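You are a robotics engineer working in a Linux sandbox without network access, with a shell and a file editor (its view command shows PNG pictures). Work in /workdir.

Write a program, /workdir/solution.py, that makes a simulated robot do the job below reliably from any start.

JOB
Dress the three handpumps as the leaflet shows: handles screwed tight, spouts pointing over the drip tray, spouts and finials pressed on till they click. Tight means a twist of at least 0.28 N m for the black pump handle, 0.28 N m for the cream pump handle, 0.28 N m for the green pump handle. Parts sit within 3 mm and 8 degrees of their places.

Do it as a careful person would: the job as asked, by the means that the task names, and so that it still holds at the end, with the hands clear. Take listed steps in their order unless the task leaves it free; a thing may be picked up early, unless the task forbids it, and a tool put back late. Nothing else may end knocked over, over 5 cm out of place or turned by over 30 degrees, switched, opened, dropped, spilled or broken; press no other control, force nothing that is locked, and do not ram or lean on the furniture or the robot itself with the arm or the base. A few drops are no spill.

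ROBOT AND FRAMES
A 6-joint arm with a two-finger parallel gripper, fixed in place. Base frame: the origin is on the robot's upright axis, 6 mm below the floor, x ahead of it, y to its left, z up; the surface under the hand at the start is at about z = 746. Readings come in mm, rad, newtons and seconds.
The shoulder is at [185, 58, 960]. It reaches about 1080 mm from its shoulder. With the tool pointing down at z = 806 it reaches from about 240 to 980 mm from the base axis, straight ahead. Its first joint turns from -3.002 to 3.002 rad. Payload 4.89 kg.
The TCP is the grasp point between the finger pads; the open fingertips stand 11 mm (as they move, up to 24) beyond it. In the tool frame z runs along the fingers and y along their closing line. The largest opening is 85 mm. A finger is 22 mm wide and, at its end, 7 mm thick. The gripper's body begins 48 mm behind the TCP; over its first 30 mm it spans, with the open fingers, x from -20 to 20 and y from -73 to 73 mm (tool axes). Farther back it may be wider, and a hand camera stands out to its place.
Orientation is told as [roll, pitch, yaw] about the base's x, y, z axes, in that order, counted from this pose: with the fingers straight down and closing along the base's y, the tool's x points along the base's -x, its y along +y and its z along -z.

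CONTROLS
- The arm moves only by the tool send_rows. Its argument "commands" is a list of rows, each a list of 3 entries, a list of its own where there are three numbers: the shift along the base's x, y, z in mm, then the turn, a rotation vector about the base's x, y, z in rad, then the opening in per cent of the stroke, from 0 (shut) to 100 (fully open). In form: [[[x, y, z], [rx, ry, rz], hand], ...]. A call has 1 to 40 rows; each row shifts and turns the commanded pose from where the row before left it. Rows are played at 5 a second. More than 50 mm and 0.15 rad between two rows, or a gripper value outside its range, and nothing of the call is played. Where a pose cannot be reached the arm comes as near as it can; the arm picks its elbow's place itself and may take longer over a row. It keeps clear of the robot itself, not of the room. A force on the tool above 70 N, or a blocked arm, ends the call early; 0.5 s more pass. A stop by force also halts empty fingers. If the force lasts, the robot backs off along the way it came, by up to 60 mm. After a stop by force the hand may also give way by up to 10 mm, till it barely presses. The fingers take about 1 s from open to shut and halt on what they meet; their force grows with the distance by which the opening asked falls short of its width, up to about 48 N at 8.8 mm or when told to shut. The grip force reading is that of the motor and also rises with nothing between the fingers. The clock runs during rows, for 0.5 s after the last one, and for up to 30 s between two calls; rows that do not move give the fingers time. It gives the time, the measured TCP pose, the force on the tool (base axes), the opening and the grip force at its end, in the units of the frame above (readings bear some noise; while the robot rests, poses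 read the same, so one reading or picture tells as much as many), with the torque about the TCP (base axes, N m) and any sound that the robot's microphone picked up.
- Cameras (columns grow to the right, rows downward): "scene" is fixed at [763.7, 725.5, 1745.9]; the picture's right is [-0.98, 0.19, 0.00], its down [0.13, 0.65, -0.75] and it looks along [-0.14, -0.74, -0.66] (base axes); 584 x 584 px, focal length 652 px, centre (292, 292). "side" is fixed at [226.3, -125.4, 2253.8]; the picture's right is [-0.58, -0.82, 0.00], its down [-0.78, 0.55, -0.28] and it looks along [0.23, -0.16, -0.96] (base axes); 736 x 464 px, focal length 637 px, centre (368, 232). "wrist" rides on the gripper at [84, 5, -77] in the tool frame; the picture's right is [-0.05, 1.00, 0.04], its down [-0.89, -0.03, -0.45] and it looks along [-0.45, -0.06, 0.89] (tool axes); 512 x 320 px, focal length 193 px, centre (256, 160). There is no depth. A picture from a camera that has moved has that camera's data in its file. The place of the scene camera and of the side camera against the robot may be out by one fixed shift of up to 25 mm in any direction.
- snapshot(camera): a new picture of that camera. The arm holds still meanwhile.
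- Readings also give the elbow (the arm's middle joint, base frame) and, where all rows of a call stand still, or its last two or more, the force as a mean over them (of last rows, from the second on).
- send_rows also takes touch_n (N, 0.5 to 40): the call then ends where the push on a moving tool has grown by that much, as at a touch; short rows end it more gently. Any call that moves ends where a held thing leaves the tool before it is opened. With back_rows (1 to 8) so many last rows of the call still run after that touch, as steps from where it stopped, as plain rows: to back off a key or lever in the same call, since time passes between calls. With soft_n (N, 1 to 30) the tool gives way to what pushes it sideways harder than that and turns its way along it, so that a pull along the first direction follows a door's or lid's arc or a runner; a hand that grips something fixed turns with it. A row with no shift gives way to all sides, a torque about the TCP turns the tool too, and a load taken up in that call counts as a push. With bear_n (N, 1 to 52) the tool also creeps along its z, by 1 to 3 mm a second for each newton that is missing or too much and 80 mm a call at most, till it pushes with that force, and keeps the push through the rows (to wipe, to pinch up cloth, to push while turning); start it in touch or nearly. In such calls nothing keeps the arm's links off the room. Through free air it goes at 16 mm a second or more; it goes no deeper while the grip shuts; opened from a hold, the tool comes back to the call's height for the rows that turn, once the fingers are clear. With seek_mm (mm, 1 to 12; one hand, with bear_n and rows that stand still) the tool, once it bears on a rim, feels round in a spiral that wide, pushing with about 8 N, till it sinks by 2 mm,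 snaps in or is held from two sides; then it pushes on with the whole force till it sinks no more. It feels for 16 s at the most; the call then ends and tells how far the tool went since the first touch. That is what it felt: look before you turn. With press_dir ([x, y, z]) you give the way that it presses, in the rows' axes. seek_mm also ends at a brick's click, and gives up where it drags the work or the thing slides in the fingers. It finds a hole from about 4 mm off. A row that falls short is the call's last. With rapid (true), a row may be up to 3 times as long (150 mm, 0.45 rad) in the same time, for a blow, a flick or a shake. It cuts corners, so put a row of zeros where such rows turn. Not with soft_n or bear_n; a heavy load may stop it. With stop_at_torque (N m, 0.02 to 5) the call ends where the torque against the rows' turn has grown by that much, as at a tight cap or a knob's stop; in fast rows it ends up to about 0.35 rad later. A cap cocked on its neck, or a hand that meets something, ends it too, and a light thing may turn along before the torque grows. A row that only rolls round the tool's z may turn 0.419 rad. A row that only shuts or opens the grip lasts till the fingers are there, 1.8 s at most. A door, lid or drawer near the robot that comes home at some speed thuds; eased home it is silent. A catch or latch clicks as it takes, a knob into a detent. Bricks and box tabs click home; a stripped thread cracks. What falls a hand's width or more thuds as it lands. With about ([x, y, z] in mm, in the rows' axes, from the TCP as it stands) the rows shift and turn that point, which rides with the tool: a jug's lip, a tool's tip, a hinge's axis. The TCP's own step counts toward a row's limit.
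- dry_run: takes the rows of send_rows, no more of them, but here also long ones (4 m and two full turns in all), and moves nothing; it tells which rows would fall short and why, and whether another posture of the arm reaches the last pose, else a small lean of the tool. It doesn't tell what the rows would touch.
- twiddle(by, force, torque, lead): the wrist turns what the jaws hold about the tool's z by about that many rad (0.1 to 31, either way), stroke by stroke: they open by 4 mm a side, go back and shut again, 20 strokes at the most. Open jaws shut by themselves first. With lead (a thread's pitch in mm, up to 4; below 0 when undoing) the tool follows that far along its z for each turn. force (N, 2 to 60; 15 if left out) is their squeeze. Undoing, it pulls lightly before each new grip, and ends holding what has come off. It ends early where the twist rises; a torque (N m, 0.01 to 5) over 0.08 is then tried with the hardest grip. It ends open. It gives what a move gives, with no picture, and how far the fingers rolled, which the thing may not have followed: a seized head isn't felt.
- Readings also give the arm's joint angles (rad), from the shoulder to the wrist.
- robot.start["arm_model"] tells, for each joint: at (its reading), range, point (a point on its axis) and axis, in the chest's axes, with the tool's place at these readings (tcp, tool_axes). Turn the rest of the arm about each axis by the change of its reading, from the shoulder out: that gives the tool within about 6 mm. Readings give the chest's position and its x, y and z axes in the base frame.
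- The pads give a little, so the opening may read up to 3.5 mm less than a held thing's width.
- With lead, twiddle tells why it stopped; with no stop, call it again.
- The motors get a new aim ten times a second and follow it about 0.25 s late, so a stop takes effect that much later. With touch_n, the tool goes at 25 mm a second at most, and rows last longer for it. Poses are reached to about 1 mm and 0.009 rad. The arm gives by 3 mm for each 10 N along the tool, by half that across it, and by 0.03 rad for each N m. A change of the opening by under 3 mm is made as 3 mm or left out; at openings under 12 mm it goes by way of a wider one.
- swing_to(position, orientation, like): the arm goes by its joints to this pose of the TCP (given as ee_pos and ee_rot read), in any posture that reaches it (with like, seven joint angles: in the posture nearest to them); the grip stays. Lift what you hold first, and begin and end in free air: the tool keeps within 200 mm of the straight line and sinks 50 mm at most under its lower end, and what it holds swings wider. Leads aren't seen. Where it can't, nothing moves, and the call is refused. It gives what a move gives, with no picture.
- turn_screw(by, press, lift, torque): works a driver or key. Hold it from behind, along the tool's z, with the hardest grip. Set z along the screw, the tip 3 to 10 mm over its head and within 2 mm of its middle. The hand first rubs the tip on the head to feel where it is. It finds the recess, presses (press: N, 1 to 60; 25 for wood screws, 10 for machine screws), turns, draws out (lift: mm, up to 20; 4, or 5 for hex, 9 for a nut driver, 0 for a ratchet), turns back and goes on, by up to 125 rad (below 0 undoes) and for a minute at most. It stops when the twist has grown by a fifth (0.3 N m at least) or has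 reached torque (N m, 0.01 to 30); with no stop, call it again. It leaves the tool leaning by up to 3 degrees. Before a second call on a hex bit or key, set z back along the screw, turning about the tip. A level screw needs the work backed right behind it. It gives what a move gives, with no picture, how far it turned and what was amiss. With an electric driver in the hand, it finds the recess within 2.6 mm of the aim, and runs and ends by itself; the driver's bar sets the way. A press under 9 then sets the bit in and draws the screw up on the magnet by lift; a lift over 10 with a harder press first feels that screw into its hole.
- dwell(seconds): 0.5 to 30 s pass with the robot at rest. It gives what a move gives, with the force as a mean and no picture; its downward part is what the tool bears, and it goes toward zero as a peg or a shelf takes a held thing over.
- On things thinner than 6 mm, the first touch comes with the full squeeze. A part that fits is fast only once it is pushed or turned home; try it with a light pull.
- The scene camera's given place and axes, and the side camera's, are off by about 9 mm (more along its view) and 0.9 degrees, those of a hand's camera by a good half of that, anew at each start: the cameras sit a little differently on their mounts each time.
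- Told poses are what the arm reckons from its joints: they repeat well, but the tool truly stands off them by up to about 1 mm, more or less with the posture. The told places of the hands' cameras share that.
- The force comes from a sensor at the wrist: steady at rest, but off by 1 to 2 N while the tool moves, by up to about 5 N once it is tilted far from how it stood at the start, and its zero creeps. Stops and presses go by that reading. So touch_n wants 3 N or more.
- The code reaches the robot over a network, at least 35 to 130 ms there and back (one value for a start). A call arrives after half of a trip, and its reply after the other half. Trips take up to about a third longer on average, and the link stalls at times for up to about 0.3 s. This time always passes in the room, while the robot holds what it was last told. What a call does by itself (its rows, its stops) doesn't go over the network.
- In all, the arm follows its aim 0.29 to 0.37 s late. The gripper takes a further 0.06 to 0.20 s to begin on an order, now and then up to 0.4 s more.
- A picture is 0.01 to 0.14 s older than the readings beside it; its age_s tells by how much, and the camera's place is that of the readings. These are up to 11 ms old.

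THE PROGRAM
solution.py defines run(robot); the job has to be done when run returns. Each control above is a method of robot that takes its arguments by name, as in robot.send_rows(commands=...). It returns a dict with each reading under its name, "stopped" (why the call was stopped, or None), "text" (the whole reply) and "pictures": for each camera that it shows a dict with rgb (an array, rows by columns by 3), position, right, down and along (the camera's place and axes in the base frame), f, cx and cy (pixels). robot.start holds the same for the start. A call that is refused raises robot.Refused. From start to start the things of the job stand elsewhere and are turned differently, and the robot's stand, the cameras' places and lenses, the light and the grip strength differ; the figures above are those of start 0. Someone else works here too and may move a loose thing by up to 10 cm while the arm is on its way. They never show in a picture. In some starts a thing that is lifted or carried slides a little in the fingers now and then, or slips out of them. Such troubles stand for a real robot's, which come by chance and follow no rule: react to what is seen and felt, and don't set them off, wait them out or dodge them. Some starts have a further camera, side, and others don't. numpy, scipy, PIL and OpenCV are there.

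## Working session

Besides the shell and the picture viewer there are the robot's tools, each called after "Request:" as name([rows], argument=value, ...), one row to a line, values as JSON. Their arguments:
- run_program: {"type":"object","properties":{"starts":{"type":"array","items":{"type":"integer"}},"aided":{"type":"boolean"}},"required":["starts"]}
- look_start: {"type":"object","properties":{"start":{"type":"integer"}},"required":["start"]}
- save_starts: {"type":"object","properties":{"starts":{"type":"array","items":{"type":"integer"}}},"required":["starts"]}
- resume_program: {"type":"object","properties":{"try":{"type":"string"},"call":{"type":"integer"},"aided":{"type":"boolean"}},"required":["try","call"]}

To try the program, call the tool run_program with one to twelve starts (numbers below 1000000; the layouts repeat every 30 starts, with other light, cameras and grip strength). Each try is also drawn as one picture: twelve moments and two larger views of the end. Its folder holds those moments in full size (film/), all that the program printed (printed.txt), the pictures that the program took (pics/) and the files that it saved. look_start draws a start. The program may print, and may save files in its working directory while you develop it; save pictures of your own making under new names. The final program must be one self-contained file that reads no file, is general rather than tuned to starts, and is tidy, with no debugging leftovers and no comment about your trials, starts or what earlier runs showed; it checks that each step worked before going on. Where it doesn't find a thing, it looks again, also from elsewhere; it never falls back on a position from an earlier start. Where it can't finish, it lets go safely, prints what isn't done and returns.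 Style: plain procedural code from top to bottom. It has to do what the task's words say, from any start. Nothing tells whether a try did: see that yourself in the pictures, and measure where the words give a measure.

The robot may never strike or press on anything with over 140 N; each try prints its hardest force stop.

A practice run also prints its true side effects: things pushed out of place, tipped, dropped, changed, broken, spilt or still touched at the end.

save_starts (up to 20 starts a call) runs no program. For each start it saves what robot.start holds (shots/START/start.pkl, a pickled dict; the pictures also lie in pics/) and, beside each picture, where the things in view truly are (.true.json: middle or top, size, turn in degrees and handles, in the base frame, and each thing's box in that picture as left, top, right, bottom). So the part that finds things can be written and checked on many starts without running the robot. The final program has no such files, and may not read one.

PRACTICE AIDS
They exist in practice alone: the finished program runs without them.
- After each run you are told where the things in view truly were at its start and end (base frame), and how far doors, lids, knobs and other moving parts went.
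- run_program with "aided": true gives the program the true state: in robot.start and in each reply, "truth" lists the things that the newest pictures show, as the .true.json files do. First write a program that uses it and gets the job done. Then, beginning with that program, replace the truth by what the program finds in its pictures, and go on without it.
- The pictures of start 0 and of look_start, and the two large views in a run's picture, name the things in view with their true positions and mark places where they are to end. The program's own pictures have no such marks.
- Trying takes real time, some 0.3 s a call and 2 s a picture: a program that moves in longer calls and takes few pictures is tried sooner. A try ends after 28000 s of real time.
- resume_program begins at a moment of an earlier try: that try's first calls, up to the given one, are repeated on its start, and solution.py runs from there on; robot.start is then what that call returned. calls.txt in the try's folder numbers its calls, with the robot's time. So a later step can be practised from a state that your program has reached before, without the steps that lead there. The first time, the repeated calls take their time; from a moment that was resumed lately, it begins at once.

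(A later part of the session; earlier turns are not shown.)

```bash
cd /workdir && cat src/b_fit.py; cat t36.py; cat t37.py; cat t38.py; cat off.py
```

```text
# ---------------------------------------------------------------- fitting outlines to pictures

WORLD = dict(table=0.0, size=1.0, things=[], shapes={}, failed=[], ghosts=[], sweeps=0, mount=np.eye(4), grey=np.ones(3))

# The logarithms of red over green, of green over blue and of the brightness; then how widely each of them varies.
PAINTS = dict(brass=(0.25, 0.85, 4.5, 0.14, 0.4, 0.9), wood=(0.42, 0.6, 4.8, 0.13, 0.25, 0.5),
              varnish=(0.37, 0.3, 4.2, 0.18, 0.45, 0.45), steel=(0, 0, 5.0, 0.08, 0.1, 0.7), paper=(0, 0, 5.45, 0.08, 0.1, 0.2),
              black=(0, 0, 3.8, 0.1, 0.12, 0.55), cream=(0.02, 0.1, 5.3, 0.06, 0.08, 0.3), green=(-0.7, 0.45, 4.2, 0.35, 0.3, 0.7),
              red=(1.0, 0, 4.2, 0.35, 0.3, 0.7), blue=(-0.4, -0.6, 4.2, 0.3, 0.3, 0.7), yellow=(0.15, 1.1, 4.7, 0.15, 0.4, 0.6))


def make_thing(kind, colour=None, at=None):
    if (kind, colour) not in WORLD["shapes"]:
        WORLD["shapes"][kind, colour] = make_shape(kind, colour)
    return dict(kind=kind, colour=colour, shape=WORLD["shapes"][kind, colour], pose=at, views=[],
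                score=1.0, felt=False, clicked=False, presses=0, doubts=0)


def name(thing):
    return " ".join(filter(None, (thing["colour"], thing["kind"])))


def size(thing):
    """All things but the leaflet are larger or smaller by one common factor."""
    return thing.get("size", WORLD["size"])


def spot(thing, points):
    """Points of a thing's nominal shape in the base frame."""
    return carry(thing["pose"], np.asarray(points) * size(thing))


def middle(thing):
    return spot(thing, thing["shape"]["middle"])


def skin(thing):
    return spot(thing, thing["shape"]["skin"])


def neighbours(thing):
    return [t for t in WORLD["things"] if t is not thing and t["pose"] is not None]


def depth_in(thing, points):
    """How deep the points lie in a thing; below zero outside it."""
    shape = thing["shape"]
    local = carry(inverse(thing["pose"]), points) / size(thing)
    return -np.maximum.reduceat(shape["planes"][:, :3] @ local.T + shape["planes"][:, 3:], shape["first"]).min(0)


def camera(view):
    return view["told"] @ WORLD["mount"]


def project(view, points):
    """Pixels and depths of points."""
    local = carry(inverse(camera(view)), points)
    return local[..., :2] * (view["f"] / np.maximum(local[..., 2:], 1.0)) + view["centre"], local[..., 2]


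def sample(image, pixels):
    """Values of an image at a grid of pixels; zero outside."""
    return cv2.remap(image, np.clip(pixels, -9, 9999).astype(np.float32), None, cv2.INTER_LINEAR)


def gradients(rgb):
    """Slopes of brightness and of two hues, relative to the light there."""
    mixed = rgb @ np.array([[0.3, 0.9, -0.55], [0.55, 0, 1.1], [0.15, -0.9, -0.55]], np.float32)
    mixed = cv2.GaussianBlur(mixed, (0, 0), 0.6)
    light = 8 * (cv2.blur(mixed[..., 0], (19, 19))[..., None] + 30)
    return cv2.Sobel(mixed, -1, 1, 0) / light, cv2.Sobel(mixed, -1, 0, 1) / light


def make_view(picture):
    axes = Rotation.from_matrix(np.stack([picture["right"], picture["down"], picture["along"]], 1)).as_matrix()
    rgb = np.asarray(picture["rgb"], np.float32)
    return dict(rgb=rgb, slopes=gradients(rgb), told=pose(picture["position"], axes), f=picture["f"],
                centre=np.array([picture["cx"], picture["cy"]]) - 0.5)


def likeness(rgb, paint):
    """How well colours suit a paint, from 0 to 1."""
    if paint == "hole":
        return 1 - likeness(rgb, "brass")
    tones = np.log(rgb / WORLD["grey"] + 8) @ np.array([[1, 0, 1 / 3], [-1, 1, 1 / 3], [0, -1, 1 / 3]])
    off = (((tones - PAINTS[paint][:3]) / PAINTS[paint][3:]) ** 2).sum(-1)
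    return (1 / (1 + (off / 4) ** 3)).astype(np.float32)


def hidden_by(thing, eye, points):
    """Which points the thing hides from the eye."""
    back, shape = inverse(thing["pose"]), thing["shape"]
    eye, points = carry(back, eye) / size(thing), carry(back, points) / size(thing)
    normals = shape["planes"][:, :3]
    rate = normals @ (points - eye).T.astype(np.float32) + np.float32(1e-6)
    t = -(normals @ eye + shape["planes"][:, 3] + 0.3).astype(np.float32)[:, None] / rate
    enter = np.maximum.reduceat(np.where(rate < 0, t, 0), shape["first"])
    leave = np.minimum.reduceat(np.where(rate > 0, t, 1), shape["first"])
    return (np.maximum(enter, 0) < np.minimum(leave, 1)).any(0)


def in_sight(view, points, things):
    """Indices of the points that a picture shows, with these things in the way."""
    eye = camera(view)[:3, 3]
    pixels, depth = project(view, points)
    index = np.flatnonzero((sample(view["free"], pixels[None])[0] > 0.99) & (depth > 10))
    rays = unit(points - eye)
    for thing in things:
        to = middle(thing) - eye
        near = index[to @ to - (rays[index] @ to) ** 2 < (thing["shape"]["radius"] * size(thing)) ** 2]
        if len(near):
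            index = np.setdiff1d(index, near[hidden_by(thing, eye, points[near])], assume_unique=True)
    return index


def contour(thing, eye):
    """Indices of the edge samples that bound the thing, or are creases, as seen from the eye."""
    edges = thing["shape"]["edges"]
    sight = carry(inverse(thing["pose"]), eye) / size(thing) - edges[:, :3]
    a, b = (sight * edges[:, 6:9]).sum(1) > 0, (sight * edges[:, 9:12]).sum(1) > 0
    return np.flatnonzero((a != b) | (a & b & (edges[:, 12] > 0)))


def outline(thing, view, others):
    """Indices of the thing's edge samples that a picture should show."""
    index = contour(thing, camera(view)[:3, 3])
    return index[in_sight(view, spot(thing, thing["shape"]["edges"][index, :3]), [thing] + others)]


def edge_offsets(thing, view, index, reach):
    """For outline samples: the points, how their pixels move with them, the way to the nearest edge, its clarity, their weight.

    Close to the camera a millimetre counts as one pixel, as the shapes are no truer than that.
    """
    edges = thing["shape"]["edges"][index]
    points = spot(thing, edges[:, :3])
    pixels, depth = project(view, points)
    zoom = np.clip(view["f"] / depth, 1, 3)[:, None]
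    along = project(view, spot(thing, edges[:, :3] + edges[:, 3:6]))[0] - pixels
    normal = unit(along)[:, ::-1] * [1, -1]
    steps = np.arange(-int(2 * reach) - 2, int(2 * reach) + 3) / 2
    gx, gy = (sample(image, pixels[:, None] + steps[:, None] * (normal * zoom)[:, None]) for image in view["slopes"])
    nx, ny = normal[:, 0, None, None].astype(np.float32), normal[:, 1, None, None].astype(np.float32)
    across = np.linalg.norm(gx * nx + gy * ny, axis=2)
    clear = np.maximum(across - np.linalg.norm(gx * ny - gy * nx, axis=2), 0)
    peak = (across[:, 1:-1] >= across[:, :-2]) & (across[:, 1:-1] > across[:, 2:])
    merit = peak * np.sqrt(clear[:, 1:-1]) * np.exp(-(steps[1:-1] / reach) ** 2)
    rows, best = np.arange(len(index)), merit.argmax(1) + 1
    low, top, high = across[rows, best - 1], across[rows, best], across[rows, best + 1]
    offset = steps[best] + np.clip(0.25 * (high - low) / np.maximum(2 * top - low - high, 1e-6), -0.3, 0.3)
    clarity = clear[rows, best] ** 2 * peak[rows, best - 1]
    slant = -(normal * (pixels - view["centre"])).sum(1)
    slope = (np.c_[normal * view["f"], slant] / depth[:, None] / zoom) @ camera(view)[:3, :3].T
    return points, slope, offset, clarity / (clarity + 0.04 ** 2), np.minimum(np.linalg.norm(along / zoom ** 2, axis=1), 3)


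def robust_step(jacobian, offset, weight, scale, sigma, so_far):
    """A least-squares step that discounts outliers and stays within about sigma of where the fit began."""
    step = np.zeros(len(sigma))
    for _ in range(4):
        w = weight / (1 + ((offset - jacobian @ step) / scale) ** 2)
        step = np.linalg.solve(jacobian.T @ (jacobian * w[:, None]) + np.diag(sigma ** -2),
                               jacobian.T @ (w * offset) - so_far / sigma ** 2)
    return step


def fit(thing, views, slack, reaches=(5, 4, 3, 2, 1.5), frame=None):
    """Move a thing till its outline lies on the pictures' edges. Slack is (mm, mm, mm, deg, deg, deg) in the frame's axes."""
    frame = pose(middle(thing)) if frame is None else frame
    axes, centre, begin = frame[:3, :3], frame[:3, 3], thing["pose"]
    sigma, moved = np.maximum(slack, 1e-3) * [1, 1, 1, DEG, DEG, DEG], np.zeros(6)
    for n, reach in enumerate(reaches):
        if n % 3 == 0:
            shown = [(view, outline(thing, view, neighbours(thing))) for view in views]
        found = [edge_offsets(thing, view, index, reach) for view, index in shown if len(index) > 4]
        if not found:
            return
        points, slope, offset, clarity, length = (np.concatenate(a) for a in zip(*found))
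        jacobian = np.c_[slope @ axes, np.cross(points - centre - axes @ moved[:3], slope) @ axes]
        moved += robust_step(jacobian, offset, clarity * length / reach, reach / 3, sigma, moved)
        thing["pose"] = shifted(turned(begin, axes @ moved[3:], centre), axes @ moved[:3])


def calibrate(things, views, reaches):
    """Fit the camera's seat on the hand, the table's height, the common size and the places of standing things together."""
    sigma = np.array([4, 4, 10, 0.008, 0.008, 0.008, 10, 0.05] + [10, 10, 0.1] * len(things))
    for reach in reaches:
        rows = []
        for (k, thing), view in itertools.product(enumerate(things), views):
            index, eye = outline(thing, view, neighbours(thing)), camera(view)
            if len(index) > 4:
                points, slope, offset, clarity, length = edge_offsets(thing, view, index, reach)
                arm, own = points - thing["pose"][:3, 3], np.zeros((len(index), 3 * len(things)))
                own[:, 3 * k:3 * k + 3] = np.c_[slope[:, :2], np.cross(arm, slope)[:, 2]]
                rows.append(np.c_[offset, clarity * length / reach, -slope @ eye[:3, :3], np.cross(slope, points - eye[:3, 3]) @ eye[:3, :3],
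                                  slope[:, 2], (slope * arm).sum(1), own])
        rows = np.vstack(rows)
        so_far = np.r_[WORLD["mount"][:3, 3], turn_between(pose(), WORLD["mount"]), np.zeros(len(sigma) - 6)]
        step = robust_step(rows[:, 2:], rows[:, 0], rows[:, 1] / 50, reach / 3, sigma, so_far)
        WORLD.update(mount=WORLD["mount"] @ pose(step[:3], turn(step[3:6])), table=WORLD["table"] + step[6], size=WORLD["size"] * (1 + step[7]))
        for thing, (dx, dy, spin) in zip(things, step[8:].reshape(-1, 3)):
            thing["pose"] = shifted(turned(thing["pose"], Z * spin, thing["pose"][:3, 3]), [dx, dy, step[6]])


def thinned(rows, count):
    """An even choice of at most so many rows."""
    return rows[np.unique((np.arange(count) * 0.618034 % 1 * len(rows)).astype(int))] if len(rows) > count else rows


def edge_match(thing, views, reach=2, unseen=0.0):
    """The share of the thing's outline that lies on an edge; it tends to the last argument where little of it is in sight."""
    good = total = 0.0
    for view in views:
        index = outline(thing, view, neighbours(thing))
        if len(index) > 4:
            _, _, offset, clarity, length = edge_offsets(thing, view, index, reach)
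            good += (length * clarity * np.exp(-(offset / (0.6 * reach)) ** 2)).sum()
            total += length.sum()
    return (good + 25 * unseen) / (total + 25)


def paint_match(thing, views, unseen=0.0):
    """The share of the thing's surface that has the right colour."""
    shape, good, total = thing["shape"], 0.0, 0
    chosen = thinned(np.arange(len(shape["skin"])), 200)
    for view in views:
        index = chosen[in_sight(view, spot(thing, shape["skin"][chosen]), [thing] + neighbours(thing))]
        for paint in set(shape["paint"][index]):
            points = spot(thing, shape["inner"][index[shape["paint"][index] == paint]])
            good += likeness(sample(view["rgb"], project(view, points)[0][None]), paint).sum()
        total += len(index)
    return (good + 5 * unseen) / (total + 5)


def bore_match(thing, views):
    """Ferrules and finials have much the same outline, but only a ferrule is dark in the middle of its top."""
    if thing["kind"] not in ("ferrule", "finial"):
        return 1
    points, shades = spot(thing, np.vstack([28 * Z, lathe(None, [(8.5, 21)])[1][::3]])), []
    for view in views:
        facing = unit(camera(view)[:3, 3] - points[0]) @ thing["pose"][:3, 2]
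        if facing > 0.65 and len(in_sight(view, points, neighbours(thing))) == len(points):
            light = sample(view["rgb"], project(view, points)[0][None])[0].sum(1) + 1
            shades.append(light[0] / np.median(light[1:]))
    return np.interp(np.median(shades or [0.55]), (0.37, 0.55, 0.82), (1, 1, 0.5) if thing["kind"] == "ferrule" else (0.5, 1, 1))


def match(thing, views, reach=2):
    return edge_match(thing, views, reach) * np.sqrt(paint_match(thing, views)) * bore_match(thing, views)


def support(thing, views):
    """How well pictures bear out a place that the thing is believed to have. What they do not show does not speak against it."""
    return edge_match(thing, views, 3, 0.6) * (0.6 + 0.4 * paint_match(thing, views, 0.6)) * bore_match(thing, views)
from off import *
v,t,T=shot('042_start96',355)
t=[t for t in things_of('clip') if t['colour']=='blue'][0];print(t['pose'])
L=things_of('leaflet')[0];print(carry(inverse(L['pose']),spot(t,[(x,-35.5,52) for x in(-33,0,33)])),carry(inverse(things_of('plinth')[0]['pose']),spot(t,(0,-35.5,52))))
seen={}
for p in grips(t,HOLDS['clip']):
    op=min(p['width']+9,85)
    bl=[name(o) for o in neighbours(t) if np.linalg.norm(middle(o)-middle(t))<500 and squeeze(p['tool'],op,p['grip'],t,scenery([o]))==np.inf]
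    if len(bl)<3: print(p['hold'][0],'%.0f'%p['cost'],(p['tool'][:3,2]@L['pose'][:3,:3]).round(2),(p['tool'][:3,0]@L['pose'][:3,:3]).round(1),bl,hand_gaps(p['tool'],op,scenery(neighbours(t))['cloud']).round())
"""margins of long slides over the believed grip, in recorded in-hand shots"""
from off import *
import collections
M=collections.defaultdict(list)
for d in sorted(sum((glob.glob('runs/'+a+'/shots.pkl') for a in sys.argv[1:]),[])):
    run=d.split('/')[1];S=open_run(run)
    for n in sorted(S):
        if S[n]['state']['tag']!='inhand' or (run=='041_start89' and n>190): continue
        view,thing,T=shot(run,n);tool=ARM['tool']
        if thing['kind'] not in('spout','clip','handle','ferrule','finial'): continue
        taken=dict(thing,pose=tool@thing['taken']);pads=pose(spot(taken,thing['pinched']),tool[:3,:3])
        step=3.5/np.linalg.norm(carry(inverse(pads),skin(taken))[:,::2],axis=1).max()
        def sc(angle,slide):
            thing['pose']=shifted(turned(taken['pose'],tool[:3,1]*angle,pads[:3,3]),slide)
            fit(thing,[view],(0.25,0.1,0.25,0,5*step,0),(3,2,2),pads);i=outline(thing,view,[]);j=outline(thing,view,neighbours(thing))
            return slide_match(thing,view,i) if len(i)>4 else 0
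        down=tool[:3,:3]@thing['sag'];room=((carry(tool,fingertip(ARM['width'])*Z)-skin(taken))@down).max()
        s0=sc(0,0*Z);L=[(sc(a*step,down*f),f,a) for f in np.arange(12,min(room,34),3) for a in range(-2,3) if abs(a*step)<5*DEG]
        if L:
            b=max(L);M[thing['kind']].append(b[0]-s0)
            if b[0]-s0>.05 or run=='041_start89': print(run,n,name(thing),'%.2f'%s0,np.round(b,2),flush=True)
for k,m in M.items(): print(k,len(m),np.sort(m)[::-1][:14])
"""look_in_hand on the shots taken right after lifting a spout"""
from off import *
import off
c=0
for d in sorted(sum((glob.glob('runs/'+a+'/shots.pkl') for a in sys.argv[1:]),[])):
    run=d.split('/')[1];S=open_run(run)
    for n in sorted(S):
        st=S[n]['state']
        if st['tag'] or st['held'] is None: continue
        view,_,T=shot(run,n);t=WORLD['things'][st['held']];b=t['pose'];off.snap=lambda:view
        t0=time.time();look_in_hand(t);off.snap=snap;c+=1
        if distance(b,t['pose'])>.1:
            q=[q for q in T if 'spout' in q['name'] and np.linalg.norm(middle(t)-q['centre'])<40]
            print(run,n,name(t),(t['pose']-b)[:3,3],turn_between(b,t['pose'])/DEG,q and q[0]['centre']-middle(t),'%.1fs'%(time.time()-t0),flush=True)
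print(c)
"""offline helpers"""
import pickle,types,time,glob,sys
exec(''.join(open(f).read() for f in sorted(glob.glob('/workdir/src/[a-w]_*.py'))))
np.set_printoptions(suppress=True,precision=2,linewidth=200)
def replay(shot):
    ARM['robot'].snapshot=lambda camera:dict(pictures=dict(wrist=shot['pic']))
    ARM.update(tool=shot['tool'],aim=shot['tool'],width=shot['width']);return snap()
def load(k,run=None):
    f=sorted(glob.glob(f'/workdir/runs/{run or "*"}_start{k}/survey.pkl'))[-1];S=pickle.load(open(f,'rb'))
    g=f.replace('survey','start');st=pickle.load(open(g if glob.glob(g) else f'/workdir/shots/{k}/start.pkl','rb'));ARM['held']=None;learn_arm(types.SimpleNamespace(start=st))
    WORLD.update({'first finds':[]},table=742.,size=1.,things=[],failed=[],ghosts=[],mount=np.eye(4))
    T={}
    for s in S:
        for t in s.get('truth') or []: T[tuple(t['centre'])]=t
    return [dict(replay(s),id=i) for i,s in enumerate(S)],list(T.values())
def overlay(view,things,z=1):
    im=cv2.resize(view['rgb'],None,fx=z,fy=z,interpolation=cv2.INTER_CUBIC).clip(0,255).astype(np.uint8)
    C=dict(ferrule=(0,255,255),finial=(255,0,255),collar=(0,0,255))
    for t in things:
        if t['pose'] is None: continue
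        i=outline(t,view,neighbours(t))
        if len(i):
            p=((project(view,spot(t,t['shape']['edges'][i,:3]))[0]+.5)*z).astype(int);im[p[:,1],p[:,0]]=C.get(t['kind'],(0,255,0))
    return im
def show(ims,cols):
    ims=list(ims)
    h=max(i.shape[0] for i in ims);w=max(i.shape[1] for i in ims)
    ims=[np.pad(i,((0,h-i.shape[0]),(0,w-i.shape[1]),(0,0))) for i in ims]
    while len(ims)%cols: ims.append(ims[0]*0)
    cv2.imwrite('/workdir/v/a.png',np.vstack([np.hstack(ims[k:k+cols]) for k in range(0,len(ims),cols)]).clip(0,255).astype(np.uint8)[...,::-1])
def store(k):
    pickle.dump(({a:b for a,b in WORLD.items() if a not in('things','shapes','seats','first views','first finds')},[dict({a:b for a,b in t.items() if a!='shape'},views=[v['id'] for v in t['views']]) for t in WORLD['things']]),open(f'/workdir/v/world{k}.pkl','wb'))
def restore(k,tag=''):
    V,T=load(k);w,th=pickle.load(open(f'/workdir/v/world{k}{tag}.pkl','rb'));WORLD.update(w)
    WORLD['things']=[{**make_thing(a['kind'],a['colour']),**a,'views':[V[i] for i in a['views'] if i<len(V)]} for a in th];return V,T
def crop(view,things,at,w,h,z=3):
    im=np.pad(overlay(view,things,z),((999,999),(999,999),(0,0)));p=(project(view,at)[0]*z).astype(int)+999
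    return im[p[1]-h//2:p[1]+h//2,p[0]-w//2:p[0]+w//2]
def many(f):
    f=open(f,'rb');out=[]
    try:
        while 1: out.append(pickle.load(f))
    except Exception: return out
RUN={}
def open_run(run):
    if RUN.get('name')!=run:
        d=f'/workdir/runs/{run}';RUN.update(name=run,shots={s['state']['n']:s for s in many(d+'/shots.pkl')},survey=pickle.load(open(d+'/survey.pkl','rb')),start=pickle.load(open(d+'/start.pkl','rb')),views={})
        ARM['held']=None;learn_arm(types.SimpleNamespace(start=RUN['start']))
    return RUN['shots']
def view_of(i):
    if i not in RUN['views']:
        s=RUN['survey'][i] if i<1000 else RUN['shots'][i-1000]
        if i>=1000: s=dict(s,pic=dict(s['pic'],rgb=cv2.imdecode(s['pic']['rgb'],1)))
        keep=dict(ARM);RUN['views'][i]=dict(replay(s),id=i);ARM.update(keep)
    return RUN['views'][i]
def shot(run,n):
    s=open_run(run)[n];st=s['state'];WORLD.update(st['world'])
    WORLD['things']=[{**make_thing(a['kind'],a['colour']),**a,'views':[view_of(i) for i in a['views']]} for a in st['things']]
    WORLD['first finds']=[make_thing(*a) for a in st.get('firsts',[])];WORLD['first views']=[view_of(i) for i in range(12)];v=view_of(n+1000);ARM.update(st['arm'],tool=s['tool'],width=s['width'])
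    return v,None if st['thing'] is None else WORLD['things'][st['thing']],s['truth']
def true_of(t,T):
    c=[q for q in T or [] if q['name'].split()[-1]==t['kind'] and (t['colour'] or '') in q['name'] and np.linalg.norm(middle(t)-q['centre'])<25]
    return c[0] if c else None
```

```bash
cd /workdir && cat dev.py; cat t30.py; sed -n 1,200p src/d_arm.py
```

```text
# ======== development logging (not part of the final program)
import pickle,time,sys,os,types
np.set_printoptions(suppress=True,linewidth=200,precision=1)
DEV=dict(n=0,calls=0,truth=None,clock=0,shots=[],view=None,log=open('log.txt','w'),pic=0)
def log(*a): print('%4d %6.1f'%(DEV['calls'],DEV['clock']),*a,file=DEV['log'],flush=True)
_print=print
def print(*a,**k):
    _print(*a,**k)
    if 'file' not in k: log('PRINT',*a)
class Proxy:
    def __init__(s,r): s.r=r
    def __getattr__(s,k): return getattr(s.r,k)
    def snapshot(s,camera):
        q=s.r.snapshot(camera=camera);DEV['calls']+=1;DEV['truth']=q.get('truth')
        sh=dict(pic=q['pictures']['wrist'],tool=ARM['tool'],width=ARM['width'],truth=q.get('truth'))
        if 'filling' not in DEV:
            DEV['id']=len(DEV['shots']);DEV['shots'].append(sh);pickle.dump(DEV['shots'],open('survey.pkl','wb'))
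        else:
            DEV['id']=DEV['calls']+1000;pic=dict(sh['pic'],rgb=cv2.imencode('.jpg',np.asarray(sh['pic']['rgb'],np.uint8),[cv2.IMWRITE_JPEG_QUALITY,97,cv2.IMWRITE_JPEG_SAMPLING_FACTOR,cv2.IMWRITE_JPEG_SAMPLING_FACTOR_444])[1])
            pickle.dump(dict(sh,pic=pic,state=state()),open('shots.pkl','ab'))
        return q
    def call(s,f,k):
        r=f(**k);DEV['calls']+=1;DEV['clock']=r['clock'];c=k.pop('commands',None)
        log('    .',(len(c),np.sum([a[0] for a in c],0)) if c else 'twiddle',k or '','p',r['ee_pos'],'F',r['ft_force'],'T',r['wrist_torque'],'w',r['grip_width'],(r['stopped'] or '')[:75],r.get('heard') or '',r.get('fingers rolled',''),'SHORT' if 'short' in r['text'] else '')
        for l in r['text'].splitlines():
            if 'leant' in l: log('PRINT LEANT',l)
            if 'hardest press' in l: DEV['press']=l[-6:]
        return r
    def send_rows(s,**k): return s.call(s.r.send_rows,k)
    def dwell(s,**k): return s.call(s.r.dwell,k)
    def twiddle(s,**k): return s.call(s.r.twiddle,k)
def state():
    ix=lambda x:next((i for i,t in enumerate(WORLD['things']) if t is x),None)
    return dict(n=DEV['calls'],world={a:b for a,b in WORLD.items() if a not in('things','shapes','seats','first views','first finds')},firsts=[(t['kind'],t['colour'],t['pose']) for t in WORLD.get('first finds',[])],things=[dict({a:b for a,b in t.items() if a!='shape'},views=[v['id'] for v in t['views']]) for t in WORLD['things']],
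                thing=ix(DEV.get('thing')),held=ix(ARM['held']),arm={a:ARM[a] for a in('grip','opening','aim')},seats=[ix(q.get('part')) for q in DEV.get('seats',[])],tag=DEV.get('tag'))
def terr(t):
    c=[q for q in DEV['truth'] or [] if q['name'].split()[-1]==t['kind'] and (t['colour'] or '') in q['name']]
    if not c or t['pose'] is None: return ''
    q=min(c,key=lambda q:np.linalg.norm(middle(t)-q['centre']));e=q['centre']-middle(t)
    return 'TRUE-est(tool) %s tilt %s/%.0f yaw %.0f'%(e@ARM['tool'][:3,:3],q.get('tilt'),np.arccos(min(1,t['pose'][2,2]))/DEG,wrap(q['yaw']*DEG-heading(t['pose'][:3,0]))/DEG) if np.linalg.norm(e)<40 else ''
def wrapf(n,after=None,before=None):
    f=globals()[n]
    def g(*a,**k):
        b=before(*a,**k) if before else None;r=None
        try:
            r=f(*a,**k);return r
        finally:
            if after: after(r,b,*a,**k)
    globals()[n]=g
def keep(r,b): DEV['view']=r;DEV['recent']=DEV.get('recent',[])[-3:]+[r];r['id']=DEV['id']
wrapf('snap',keep)
def pre(tag):
    def f(t,*a,**k): DEV['thing']=t;DEV['tag']=tag;return t['pose']
    return f
def fitted(tag):
    def f(r,b,t,*a,**k):
        DEV['tag']=None
        if t['pose'] is None or b is None: return
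        if tag=='inhand' and distance(b,t['pose'])>.01: log('SLID',name(t),(middle(t)-middle(dict(t,pose=b)))@ARM['tool'][:3,:3],terr(t))
        R=ARM['tool'][:3,:3];v=DEV['view']
        log(tag,name(t),'moved(tool)',(middle(t)-middle(dict(t,pose=b)))@R,turn_between(b,t['pose'])@R/DEG,'edge %.2f paint %.2f'%(edge_match(t,[v],3,.6),paint_match(t,[v],.6)),terr(t))
    return f
for n,g in (('check_on','check'),('look_in_hand','inhand'),('stayed','stayed')): wrapf(n,fitted(g),pre(g))
def leanof(t): return '%d%s'%(round(np.arccos(min(1,-t[2,2]))/DEG),'-' if t[2,0]>.05 else '')
wrapf('next_move',lambda p,b,*a:log('PLAN',p and p['cost']<np.inf and '%s %s c%.0f %s/%s hold %s open %.0f/%.0f r %.0f cpu %.0f'%(name(p['thing']),'seat' if 'seat' in p else 'ASIDE',p['cost'],leanof(p['tool']),leanof(p['goal']@inverse(p['grip'])),p['hold'][0],p['opening'],p['release'],radius_of(p['tool'][:3,3]),time.process_time()-b)),lambda *a:time.process_time())
def relto(r,b,t,goal,*a): log('INSERTED',name(t),(t['pose']-goal)[:3,3]@ARM['tool'][:3,:3]*0+(t['pose']-goal)[:3,3],turn_between(goal,t['pose'])/DEG)
wrapf('insert',relto)
wrapf('weight',lambda r,b:ARM['held'] and log('WEIGHT %.2f'%(r-ARM['held']['tare'])))
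wrapf('walls_felt',lambda r,b,w,f:log('WALLS',name(ARM['held'] or dict(kind='?',colour='')),np.array([(q-b)[:3,3]@w for q in r or []])),lambda w,f:ARM['tool'])
def prelevel(t): DEV['level']=t
wrapf('feel_level',lambda r,b,t:DEV.pop('level'),prelevel)
wrapf('let_go',None,lambda:'level' in DEV and log('LEVEL',DEV['level']['kind'],'%.1f'%(lowest(ARM['tool'],ARM['width'])-spot(DEV['level'],FLOORS[DEV['level']['kind']]*Z)[2]),leanof(ARM['tool'])))
def reviewed(r,b,*a):
    log('REVIEW',[(name(t),None if t['pose'] is None else middle(t).round().tolist(),round(float(t.get('score',0)),2)) for t,p in zip(WORLD['things'],b) if p is None or t['pose'] is None or distance(p,t['pose'])>4])
wrapf('look_again',reviewed,lambda *a:[t['pose'] for t in WORLD['things']])
def prefill(seat,seats):
    log('FILL',name(seat),seat['place']);DEV.update(filling=1,seats=seats);pickle.dump(state(),open('fills.pkl','ab'))
wrapf('fill',None,prefill)
def inspected(r,b,seats):
    V=DEV['recent'][-3:];log('INSPECT',[(name(q)[:9],round(float(support(q['part'],V)),2)) for q in seats if 'part' in q])
wrapf('inspect',inspected)
def many(f):
    f=open(f,'rb');out=[]
    try:
        while 1: out.append(pickle.load(f))
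    except Exception: return out
def resumed(seats):
    note(DEV['now'])
    d='/workdir/runs/'+RESUME[0];shots={s['state']['n']:s for s in many(d+'/shots.pkl')};sv=pickle.load(open(d+'/survey.pkl','rb'));cache={}
    st=max([s['state'] for s in shots.values()]+many(d+'/fills.pkl')[::-1],key=lambda s:(s['n']<=RESUME[1],s['n'],sum(q is not None for q in s['seats'])))
    DEV['shots']=sv;pickle.dump(sv,open('survey.pkl','wb'));DEV['calls']=RESUME[1]
    def view(i):
        if i not in cache:
            s=sv[i] if i<1000 else shots[i-1000];pic=s['pic'] if i<1000 else dict(s['pic'],rgb=cv2.imdecode(s['pic']['rgb'],1));keep=dict(ARM)
            if i>=1000: pickle.dump(s,open('shots.pkl','ab'))
            ARM.update(robot=types.SimpleNamespace(snapshot=lambda camera:dict(pictures=dict(wrist=pic))),tool=s['tool'],width=s['width']);DEV['id']=i;cache[i]=snap();ARM.update(keep)
        return cache[i]
    WORLD.update(st['world']);WORLD['things']=T=[{'score':.6,**make_thing(a['kind'],a['colour']),**a,'views':[view(i) for i in a['views']]} for a in st['things']]
    seats+=list_seats(T[0],CLIPS,HANDLES);WORLD['first views']=[view(i) for i in range(12)];WORLD['first finds']=[make_thing(*a) for a in st.get('firsts',[])]
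    for q,i in zip(seats,st['seats']):
        if i is not None: q['part']=T[i]
    for t in T:
        if t.get('doubted'): ARM['leave']=t,ARM['width']+28
    ARM['opening']=ARM['width'];del seats[RESUME[2]:]
def last_seat(thing,seats,f=last_seat): return f(thing,seats) if any(q['shape'] is thing['shape'] for q in seats) else 0
DROP={}
def dropper(r,b,t):
    if DROP.get(t['kind']) and ARM['held'] is t:
        DROP[t['kind']]-=1;rng=np.random.default_rng(DEV['calls']);h=rng.uniform(0,40);a=rng.uniform(0,30)*(.2 if t['kind'] in('tray','grid','handle') else 1)
        to=turned(shifted(ARM['aim'],h*Z),a*DEG*turn(Z*rng.uniform(0,7))@X,middle(t));cl=scenery(neighbours(t))['cloud']
        if not reachable(to) or hand_gaps(to,ARM['width']+8,cl).min()<5 or lowest(to,85)<WORLD['table']+5: to=shifted(ARM['aim'],h*Z);a=0
        move(to,10);ARM['held']=None;jaws(ARM['width']+8);raise RuntimeError('INJECTED drop of %s %.0f mm %.0f deg'%(name(t),h+30,a))
wrapf('lift',dropper)
BIAS={}
def biased(r,b,plan):
    t=plan['thing']
    if BIAS.get(t['kind']) and ARM['held'] is t:
        v=np.array(BIAS[t['kind']].pop(0),float);t['pose']=t['pose']@pose(v[:3],turn(v[3:]*DEG));ARM['grip']=t['taken']=inverse(ARM['tool'])@t['pose'];log('PRINT BIASED',v)
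wrapf('grasp',biased)
if RESUME: survey=resumed
_run=run
def run(robot):
    t0=time.time()
    robot=Proxy(robot)
    if RESUME:
        DEV['now']=robot.start;robot.start=pickle.load(open('/workdir/runs/'+RESUME[0]+'/start.pkl','rb'))
    pickle.dump(dict(robot.start),open('start.pkl','wb'))
    _run(robot)
    P=things_of('plinth')[0];pickle.dump(state(),open('end.pkl','wb'))
    _print('plinth',P['pose'][:3,3],'yaw %.1f'%(heading(P['pose'][:3,0])/DEG),'s %.3f'%WORLD['size'],'real %.0f'%(time.time()-t0),DEV.get('press',''))
import re,glob,numpy as np,collections
np.set_printoptions(precision=2,suppress=True,linewidth=200)
S=collections.defaultdict(list);bad=[]
for f in sorted(glob.glob('runs/0[23][0-9]_*/log.txt')):
    if int(f[5:8])<29: continue
    prev=None
    for l in open(f):
        if 'PLAN' in l: prev=None
        m=re.match(r' *(\d+) +\S+ (check|stayed|inhand) (.*?) moved.* edge (\S+) paint (\S+) (?:TRUE-est\(tool\) \[(.*?)\])?',l)
        if not m: continue
        k=m[3].split()[-1];s=float(m[4])*(.6+.4*float(m[5]));e=np.linalg.norm([float(x) for x in m[6].split()]) if m[6] else None
        tag=m[2]+('2' if prev and m[2]=='check' else '')
        if e is not None and e<(8 if k not in('spout','clip') else 99): S[tag,k].append((s,s/prev if prev else 1))
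        elif s>.2 and s<.55 and k not in('spout','finial') and 'green' not in m[3]: bad.append((f[5:16],m[1],tag,m[3],round(s,2),e))
        if m[2]=='check': prev=s
for k in sorted(S):
    a=np.array(S[k]);print(k,len(a),np.sort(a[:,0])[:6],'med %.2f'%np.median(a[:,0]),np.sort(a[:,1])[:4] if k[0]=='check2' else '')
for b in bad: print(b)


# ---------------------------------------------------------------- the arm and the hand

ARM = dict(robot=None, tool=None, aim=None, width=85.0, opening=85.0, force=None, touched={}, held=None, grip=None, leave=None)


def require(condition, trouble):
    if not condition:
        raise RuntimeError(trouble)


def learn_arm(robot):
    model, chest = robot.start["arm_model"], np.array(robot.start["chest position"])
    p, side = np.array(model["point"]), np.array(model["axis"][1])
    flat = p - np.outer(p @ side, side)
    ARM.update(robot=robot, base=chest + p[0], side=(p[5] - p[0]) @ side, limits=np.delete(model["range"], 2, 0),
               upper=np.linalg.norm(flat[3] - flat[1]), fore=np.linalg.norm(flat[4] - flat[3]),
               crank=abs((p[6] - p[5]) @ model["axis"][5]), hand=(model["tcp"] - p[5]) @ model["axis"][6])
    note(robot.start)
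    ARM["camera"] = inverse(ARM["tool"]) @ make_view(robot.start["pictures"]["wrist"])["told"]


def radius_of(points):
    return np.linalg.norm(points[..., :2] - ARM["base"][:2], axis=-1)


def posture(tool):
    """The joint angles for a pose, how much more the arm could stretch, and points from the flange to the elbow."""
    z = tool[:3, 2]
    wrist = tool[:3, 3] - ARM["hand"] * z - ARM["base"]
    pan = heading(wrist) - np.arcsin(min(ARM["side"] / np.hypot(wrist[0], wrist[1]), 1))
    out, side = np.array([np.cos(pan), np.sin(pan), 0]), np.array([-np.sin(pan), np.cos(pan), 0])
    crank = unit(Z * (z @ out) - out * z[2])
    end = wrist - ARM["crank"] * crank
    a, b, span = ARM["upper"], ARM["fore"], np.hypot(end @ out, end[2])
    bend = np.arccos(np.clip((span ** 2 - a ** 2 - b ** 2) / (2 * a * b), -1, 1))
    lift = np.arctan2(end @ out, end[2]) - np.arctan2(b * np.sin(bend), a + b * np.cos(bend))
    angles = np.array([pan, lift, bend, lift + bend + np.arctan2(crank[2], crank @ out), np.arccos(np.clip(z @ side, -1, 1)),
                       np.arctan2(crank @ tool[:3, 1], -crank @ tool[:3, 0])])
    elbow = a * (np.sin(lift) * out + np.cos(lift) * Z)
    links = [wrist + 92 * z, wrist, end - 15 * crank, end - (ARM["side"] - 7) * side, elbow + 7 * side, elbow + 140 * side]
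    return angles, a + b - span, ARM["base"] + links


def reachable(tool, spare=1.0):
    """Whether the arm gets to a pose, with this share of the usual margins to its limits and to its own body."""
    angles, stretch, links = posture(tool)
    margins = np.r_[angles - ARM["limits"][:, 0], ARM["limits"][:, 1] - angles, 1.97 - abs(angles[0]), angles[3] - 0.4,
                    1.32 - abs(angles[4] - np.pi / 2), stretch / 100, (radius_of(links[1]) - 220) / 200]
    return margins.min() > 0.02 + 0.08 * spare


def fingertip(width):
    """How far the fingertips stand beyond the TCP."""
    return 24 - 13.2 * (max(width - 8, 0) / 77) ** 2.4


def hand_boxes(width):
    """The half of the hand at y > 0: rows of middle, half sizes and turn about x, in the tool frame."""
    h, tip = width / 2, fingertip(width)
    rows = [(0, h + 3.5, tip - 19, 11, 3.5, 19, 0), (0, h + 10, tip - 22, 7.5, 3, 16, 0)]
    joints = np.array([(13, -77), (h + 6.5, tip - 44), (h + 25, tip - 46), (min(55 + h / 3, 62), -62 - 0.56 * h)])
    for a, b, half in zip(joints, joints[1:], (19.5, 14, 14)):
        rows.append((0, *(a + b) / 2, half, np.linalg.norm(b - a) / 2 + 5, 6.5, heading(b - a)))
    return np.array(rows + [(0, 0, -75, 16, 19, 26.5, 0), (0, 0, -85, 22, 50, 16, 0), (-42, 0, -103, 12, 20, 19, 0),
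                            (83, 0, -96, 18, 16, 20, 0), (52, 0, -115, 16, 7, 12, 0)])


def hand_corners(width):
    rows = hand_boxes(width)
    signs = np.array(list(itertools.product((-1, 1), repeat=3)))
    half = np.array([r[:3] + (signs * r[3:6]) @ turn(X * r[6]).T for r in rows])
    return np.stack([half, half * [1, -1, 1]], 1)


def arm_gap(tool, cloud):
    """The gap between the arm's links and the points or the table."""
    links, gaps = posture(tool)[2], []
    for a, b, thick in zip(links, links[1:], (51, 57, 57, 74, 85)):
        high = cloud[cloud[:, 2] > min(a[2], b[2]) - thick - 10]
        t = np.clip((high - a) @ (b - a) / ((b - a) @ (b - a)), 0, 1)
        gaps.append(np.linalg.norm(high - a - np.outer(t, b - a), axis=1).min(initial=min(a[2], b[2]) - WORLD["table"]) - thick)
    return min(gaps)


def hand_gaps(tool, width, cloud):
    """The gap between each box of the hand and the points; the last entry is that of the wrist and the arm."""
    local = (cloud - tool[:3, 3]) @ tool[:3, :3]
    wrist = np.hypot(np.maximum(np.hypot(local[:, 0], local[:, 1]) - 39, 0), np.maximum(np.abs(local[:, 2] + 200) - 102, 0)).min(initial=99)
    x, y, z = local[(np.abs(local - [22, 0, -50]) < [115, 110, 115]).all(1)].astype(np.float32).T
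    cx, cy, cz, hx, hy, hz, a = hand_boxes(width).astype(np.float32).T[..., None]
    y, z = np.abs(y) - cy, z - cz
    dx, dy, dz = np.abs(x - cx) - hx, np.abs(y * np.cos(a) + z * np.sin(a)) - hy, np.abs(z * np.cos(a) - y * np.sin(a)) - hz
    gaps = (np.sqrt(np.maximum(dx, 0) ** 2 + np.maximum(dy, 0) ** 2 + np.maximum(dz, 0) ** 2)
            + np.minimum(np.maximum(np.maximum(dx, dy), dz), 0))
    return np.append(gaps.min(1, initial=35), min(wrist, arm_gap(tool, cloud)))


def hand_pose(at, facing, lean=0.0):
    """The tool pointing down, its camera looking toward a heading, and the fingers leaning that way."""
    return pose(at, turn(Z * facing) @ turn(-Y * lean) @ np.diag([-1.0, 1.0, -1.0]))


def note(reply):
    """Take in the readings of a reply."""
    tool = pose(reply["ee_pos"], Rotation.from_euler("xyz", reply["ee_rot"]).as_matrix() @ np.diag([-1.0, 1.0, -1.0]))
    ARM.update(tool=tool, aim=tool, width=reply["grip_width"], force=np.array(reply["ft_force"]))
    if any(sound in str(reply.get("heard")) for sound in ("snap", "click")):
        ARM["touched"]["clicked"] = True
    if ARM["held"] is not None:
        ARM["held"]["pose"] = tool @ ARM["grip"]
        if "left the tool" in str(reply["stopped"]) or ARM["width"] < max(ARM["held"]["gripped"] - 12, 1):
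            thing, ARM["held"] = ARM["held"], None
            raise RuntimeError(f"the {name(thing)} slipped out of the fingers")
    return reply


def route(a, b, step=45):
    """Poses from a to b, one for each row, that go round the robot and keep the last joint within its range."""
    roll_a, roll_b = posture(a)[0][5], posture(b)[0][5]
    count = int(distance(a, b) / step) + 1
    while True:
        poses = [a]
        for t in np.arange(1, count + 1) / count:
            blend = a + t * (b - a)
            z = unit(blend[:3, 2])
            x = unit(np.cross(poses[-1][:3, 1], z))
            p = at_radius(pose(blend[:3, 3], np.stack([x, np.cross(z, x), z], 1)), radius_of(a[:3, 3]) * (1 - t) + radius_of(b[:3, 3]) * t)
            poses.append(rolled(p, roll_a + t * (roll_b - roll_a) - posture(p)[0][5]))
        excess = max(max(distance(p, q) / step, np.linalg.norm(turn_between(p, q)) / 0.145) for p, q in zip(poses, poses[1:]))
        if excess <= 1 or count > 200:
            return poses[1:]
        count = int(count * excess) + 1


def at_radius(p, radius):
    return shifted(p, (p[:3, 3] - ARM["base"]) * [1, 1, 0] * (radius / radius_of(p[:3, 3]) - 1))


def play(poses, **options):
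    """Send the tool through the poses. Gives the reason if it was stopped."""
    for k in range(0, len(poses), 40):
        chain = [ARM["aim"]] + poses[k:k + 40]
        rows = [[(q[:3, 3] - p[:3, 3]).round(3).tolist(), turn_between(p, q).round(5).tolist(), float(min(ARM["opening"] / 0.85, 100))]
                for p, q in zip(chain, chain[1:])]
        reply = note(ARM["robot"].send_rows(commands=rows, **options))
        if reply["stopped"] or "bear_n" in options:
            return reply["stopped"]
        leant = "leant on" in reply["text"] and chain[-1][2, 3] < chain[0][2, 3] - 1
        if not leant and distance(ARM["tool"], chain[-1]) > 6 + 0.6 * np.linalg.norm(ARM["force"]):
            return "fell short"
        ARM["aim"] = chain[-1]
        if leant:
            return "the arm touched something"
    return None


def move(target, step, **options):
    return play(route(ARM["aim"], target, step) + [target] * (1 if step < 20 else 4), **options)


def trim(target):
    """In free air, take out what is left between the measured pose and the target."""
    for _ in range(2):
        ARM["aim"] = ARM["tool"]
        if np.hypot(*(ARM["tool"] - target)[:2, 3]) > 0.6 or distance(ARM["tool"], target) > 1:
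            move(target, 5, touch_n=6)


def jaws(opening):
    ARM["opening"] = opening
    play([ARM["aim"]] * 2)


def weight():
    """The weight that the wrist feels at rest."""
    return -note(ARM["robot"].dwell(seconds=0.5))["ft_force"][2]


def mask_hand(view):
    """Mark the pixels of a picture that are free of the hand and of the picture's rim."""
    mask = np.pad(np.zeros(np.array(view["rgb"].shape[:2]) - 2, np.uint8), 1, constant_values=1)
    for pixels in project(view, view["hand"])[0]:
        cv2.fillConvexPoly(mask, cv2.convexHull(pixels.round().astype(np.int32)), 1)
    view["free"] = np.float32(1 - cv2.dilate(mask, np.ones((7, 7))))


def snap():
    """A picture from the hand's camera."""
    view = make_view(ARM["robot"].snapshot(camera="wrist")["pictures"]["wrist"])
    view["hand"] = carry(ARM["tool"], hand_corners(ARM["width"])[:6].reshape(-1, 8, 3))
    mask_hand(view)
    return view
```

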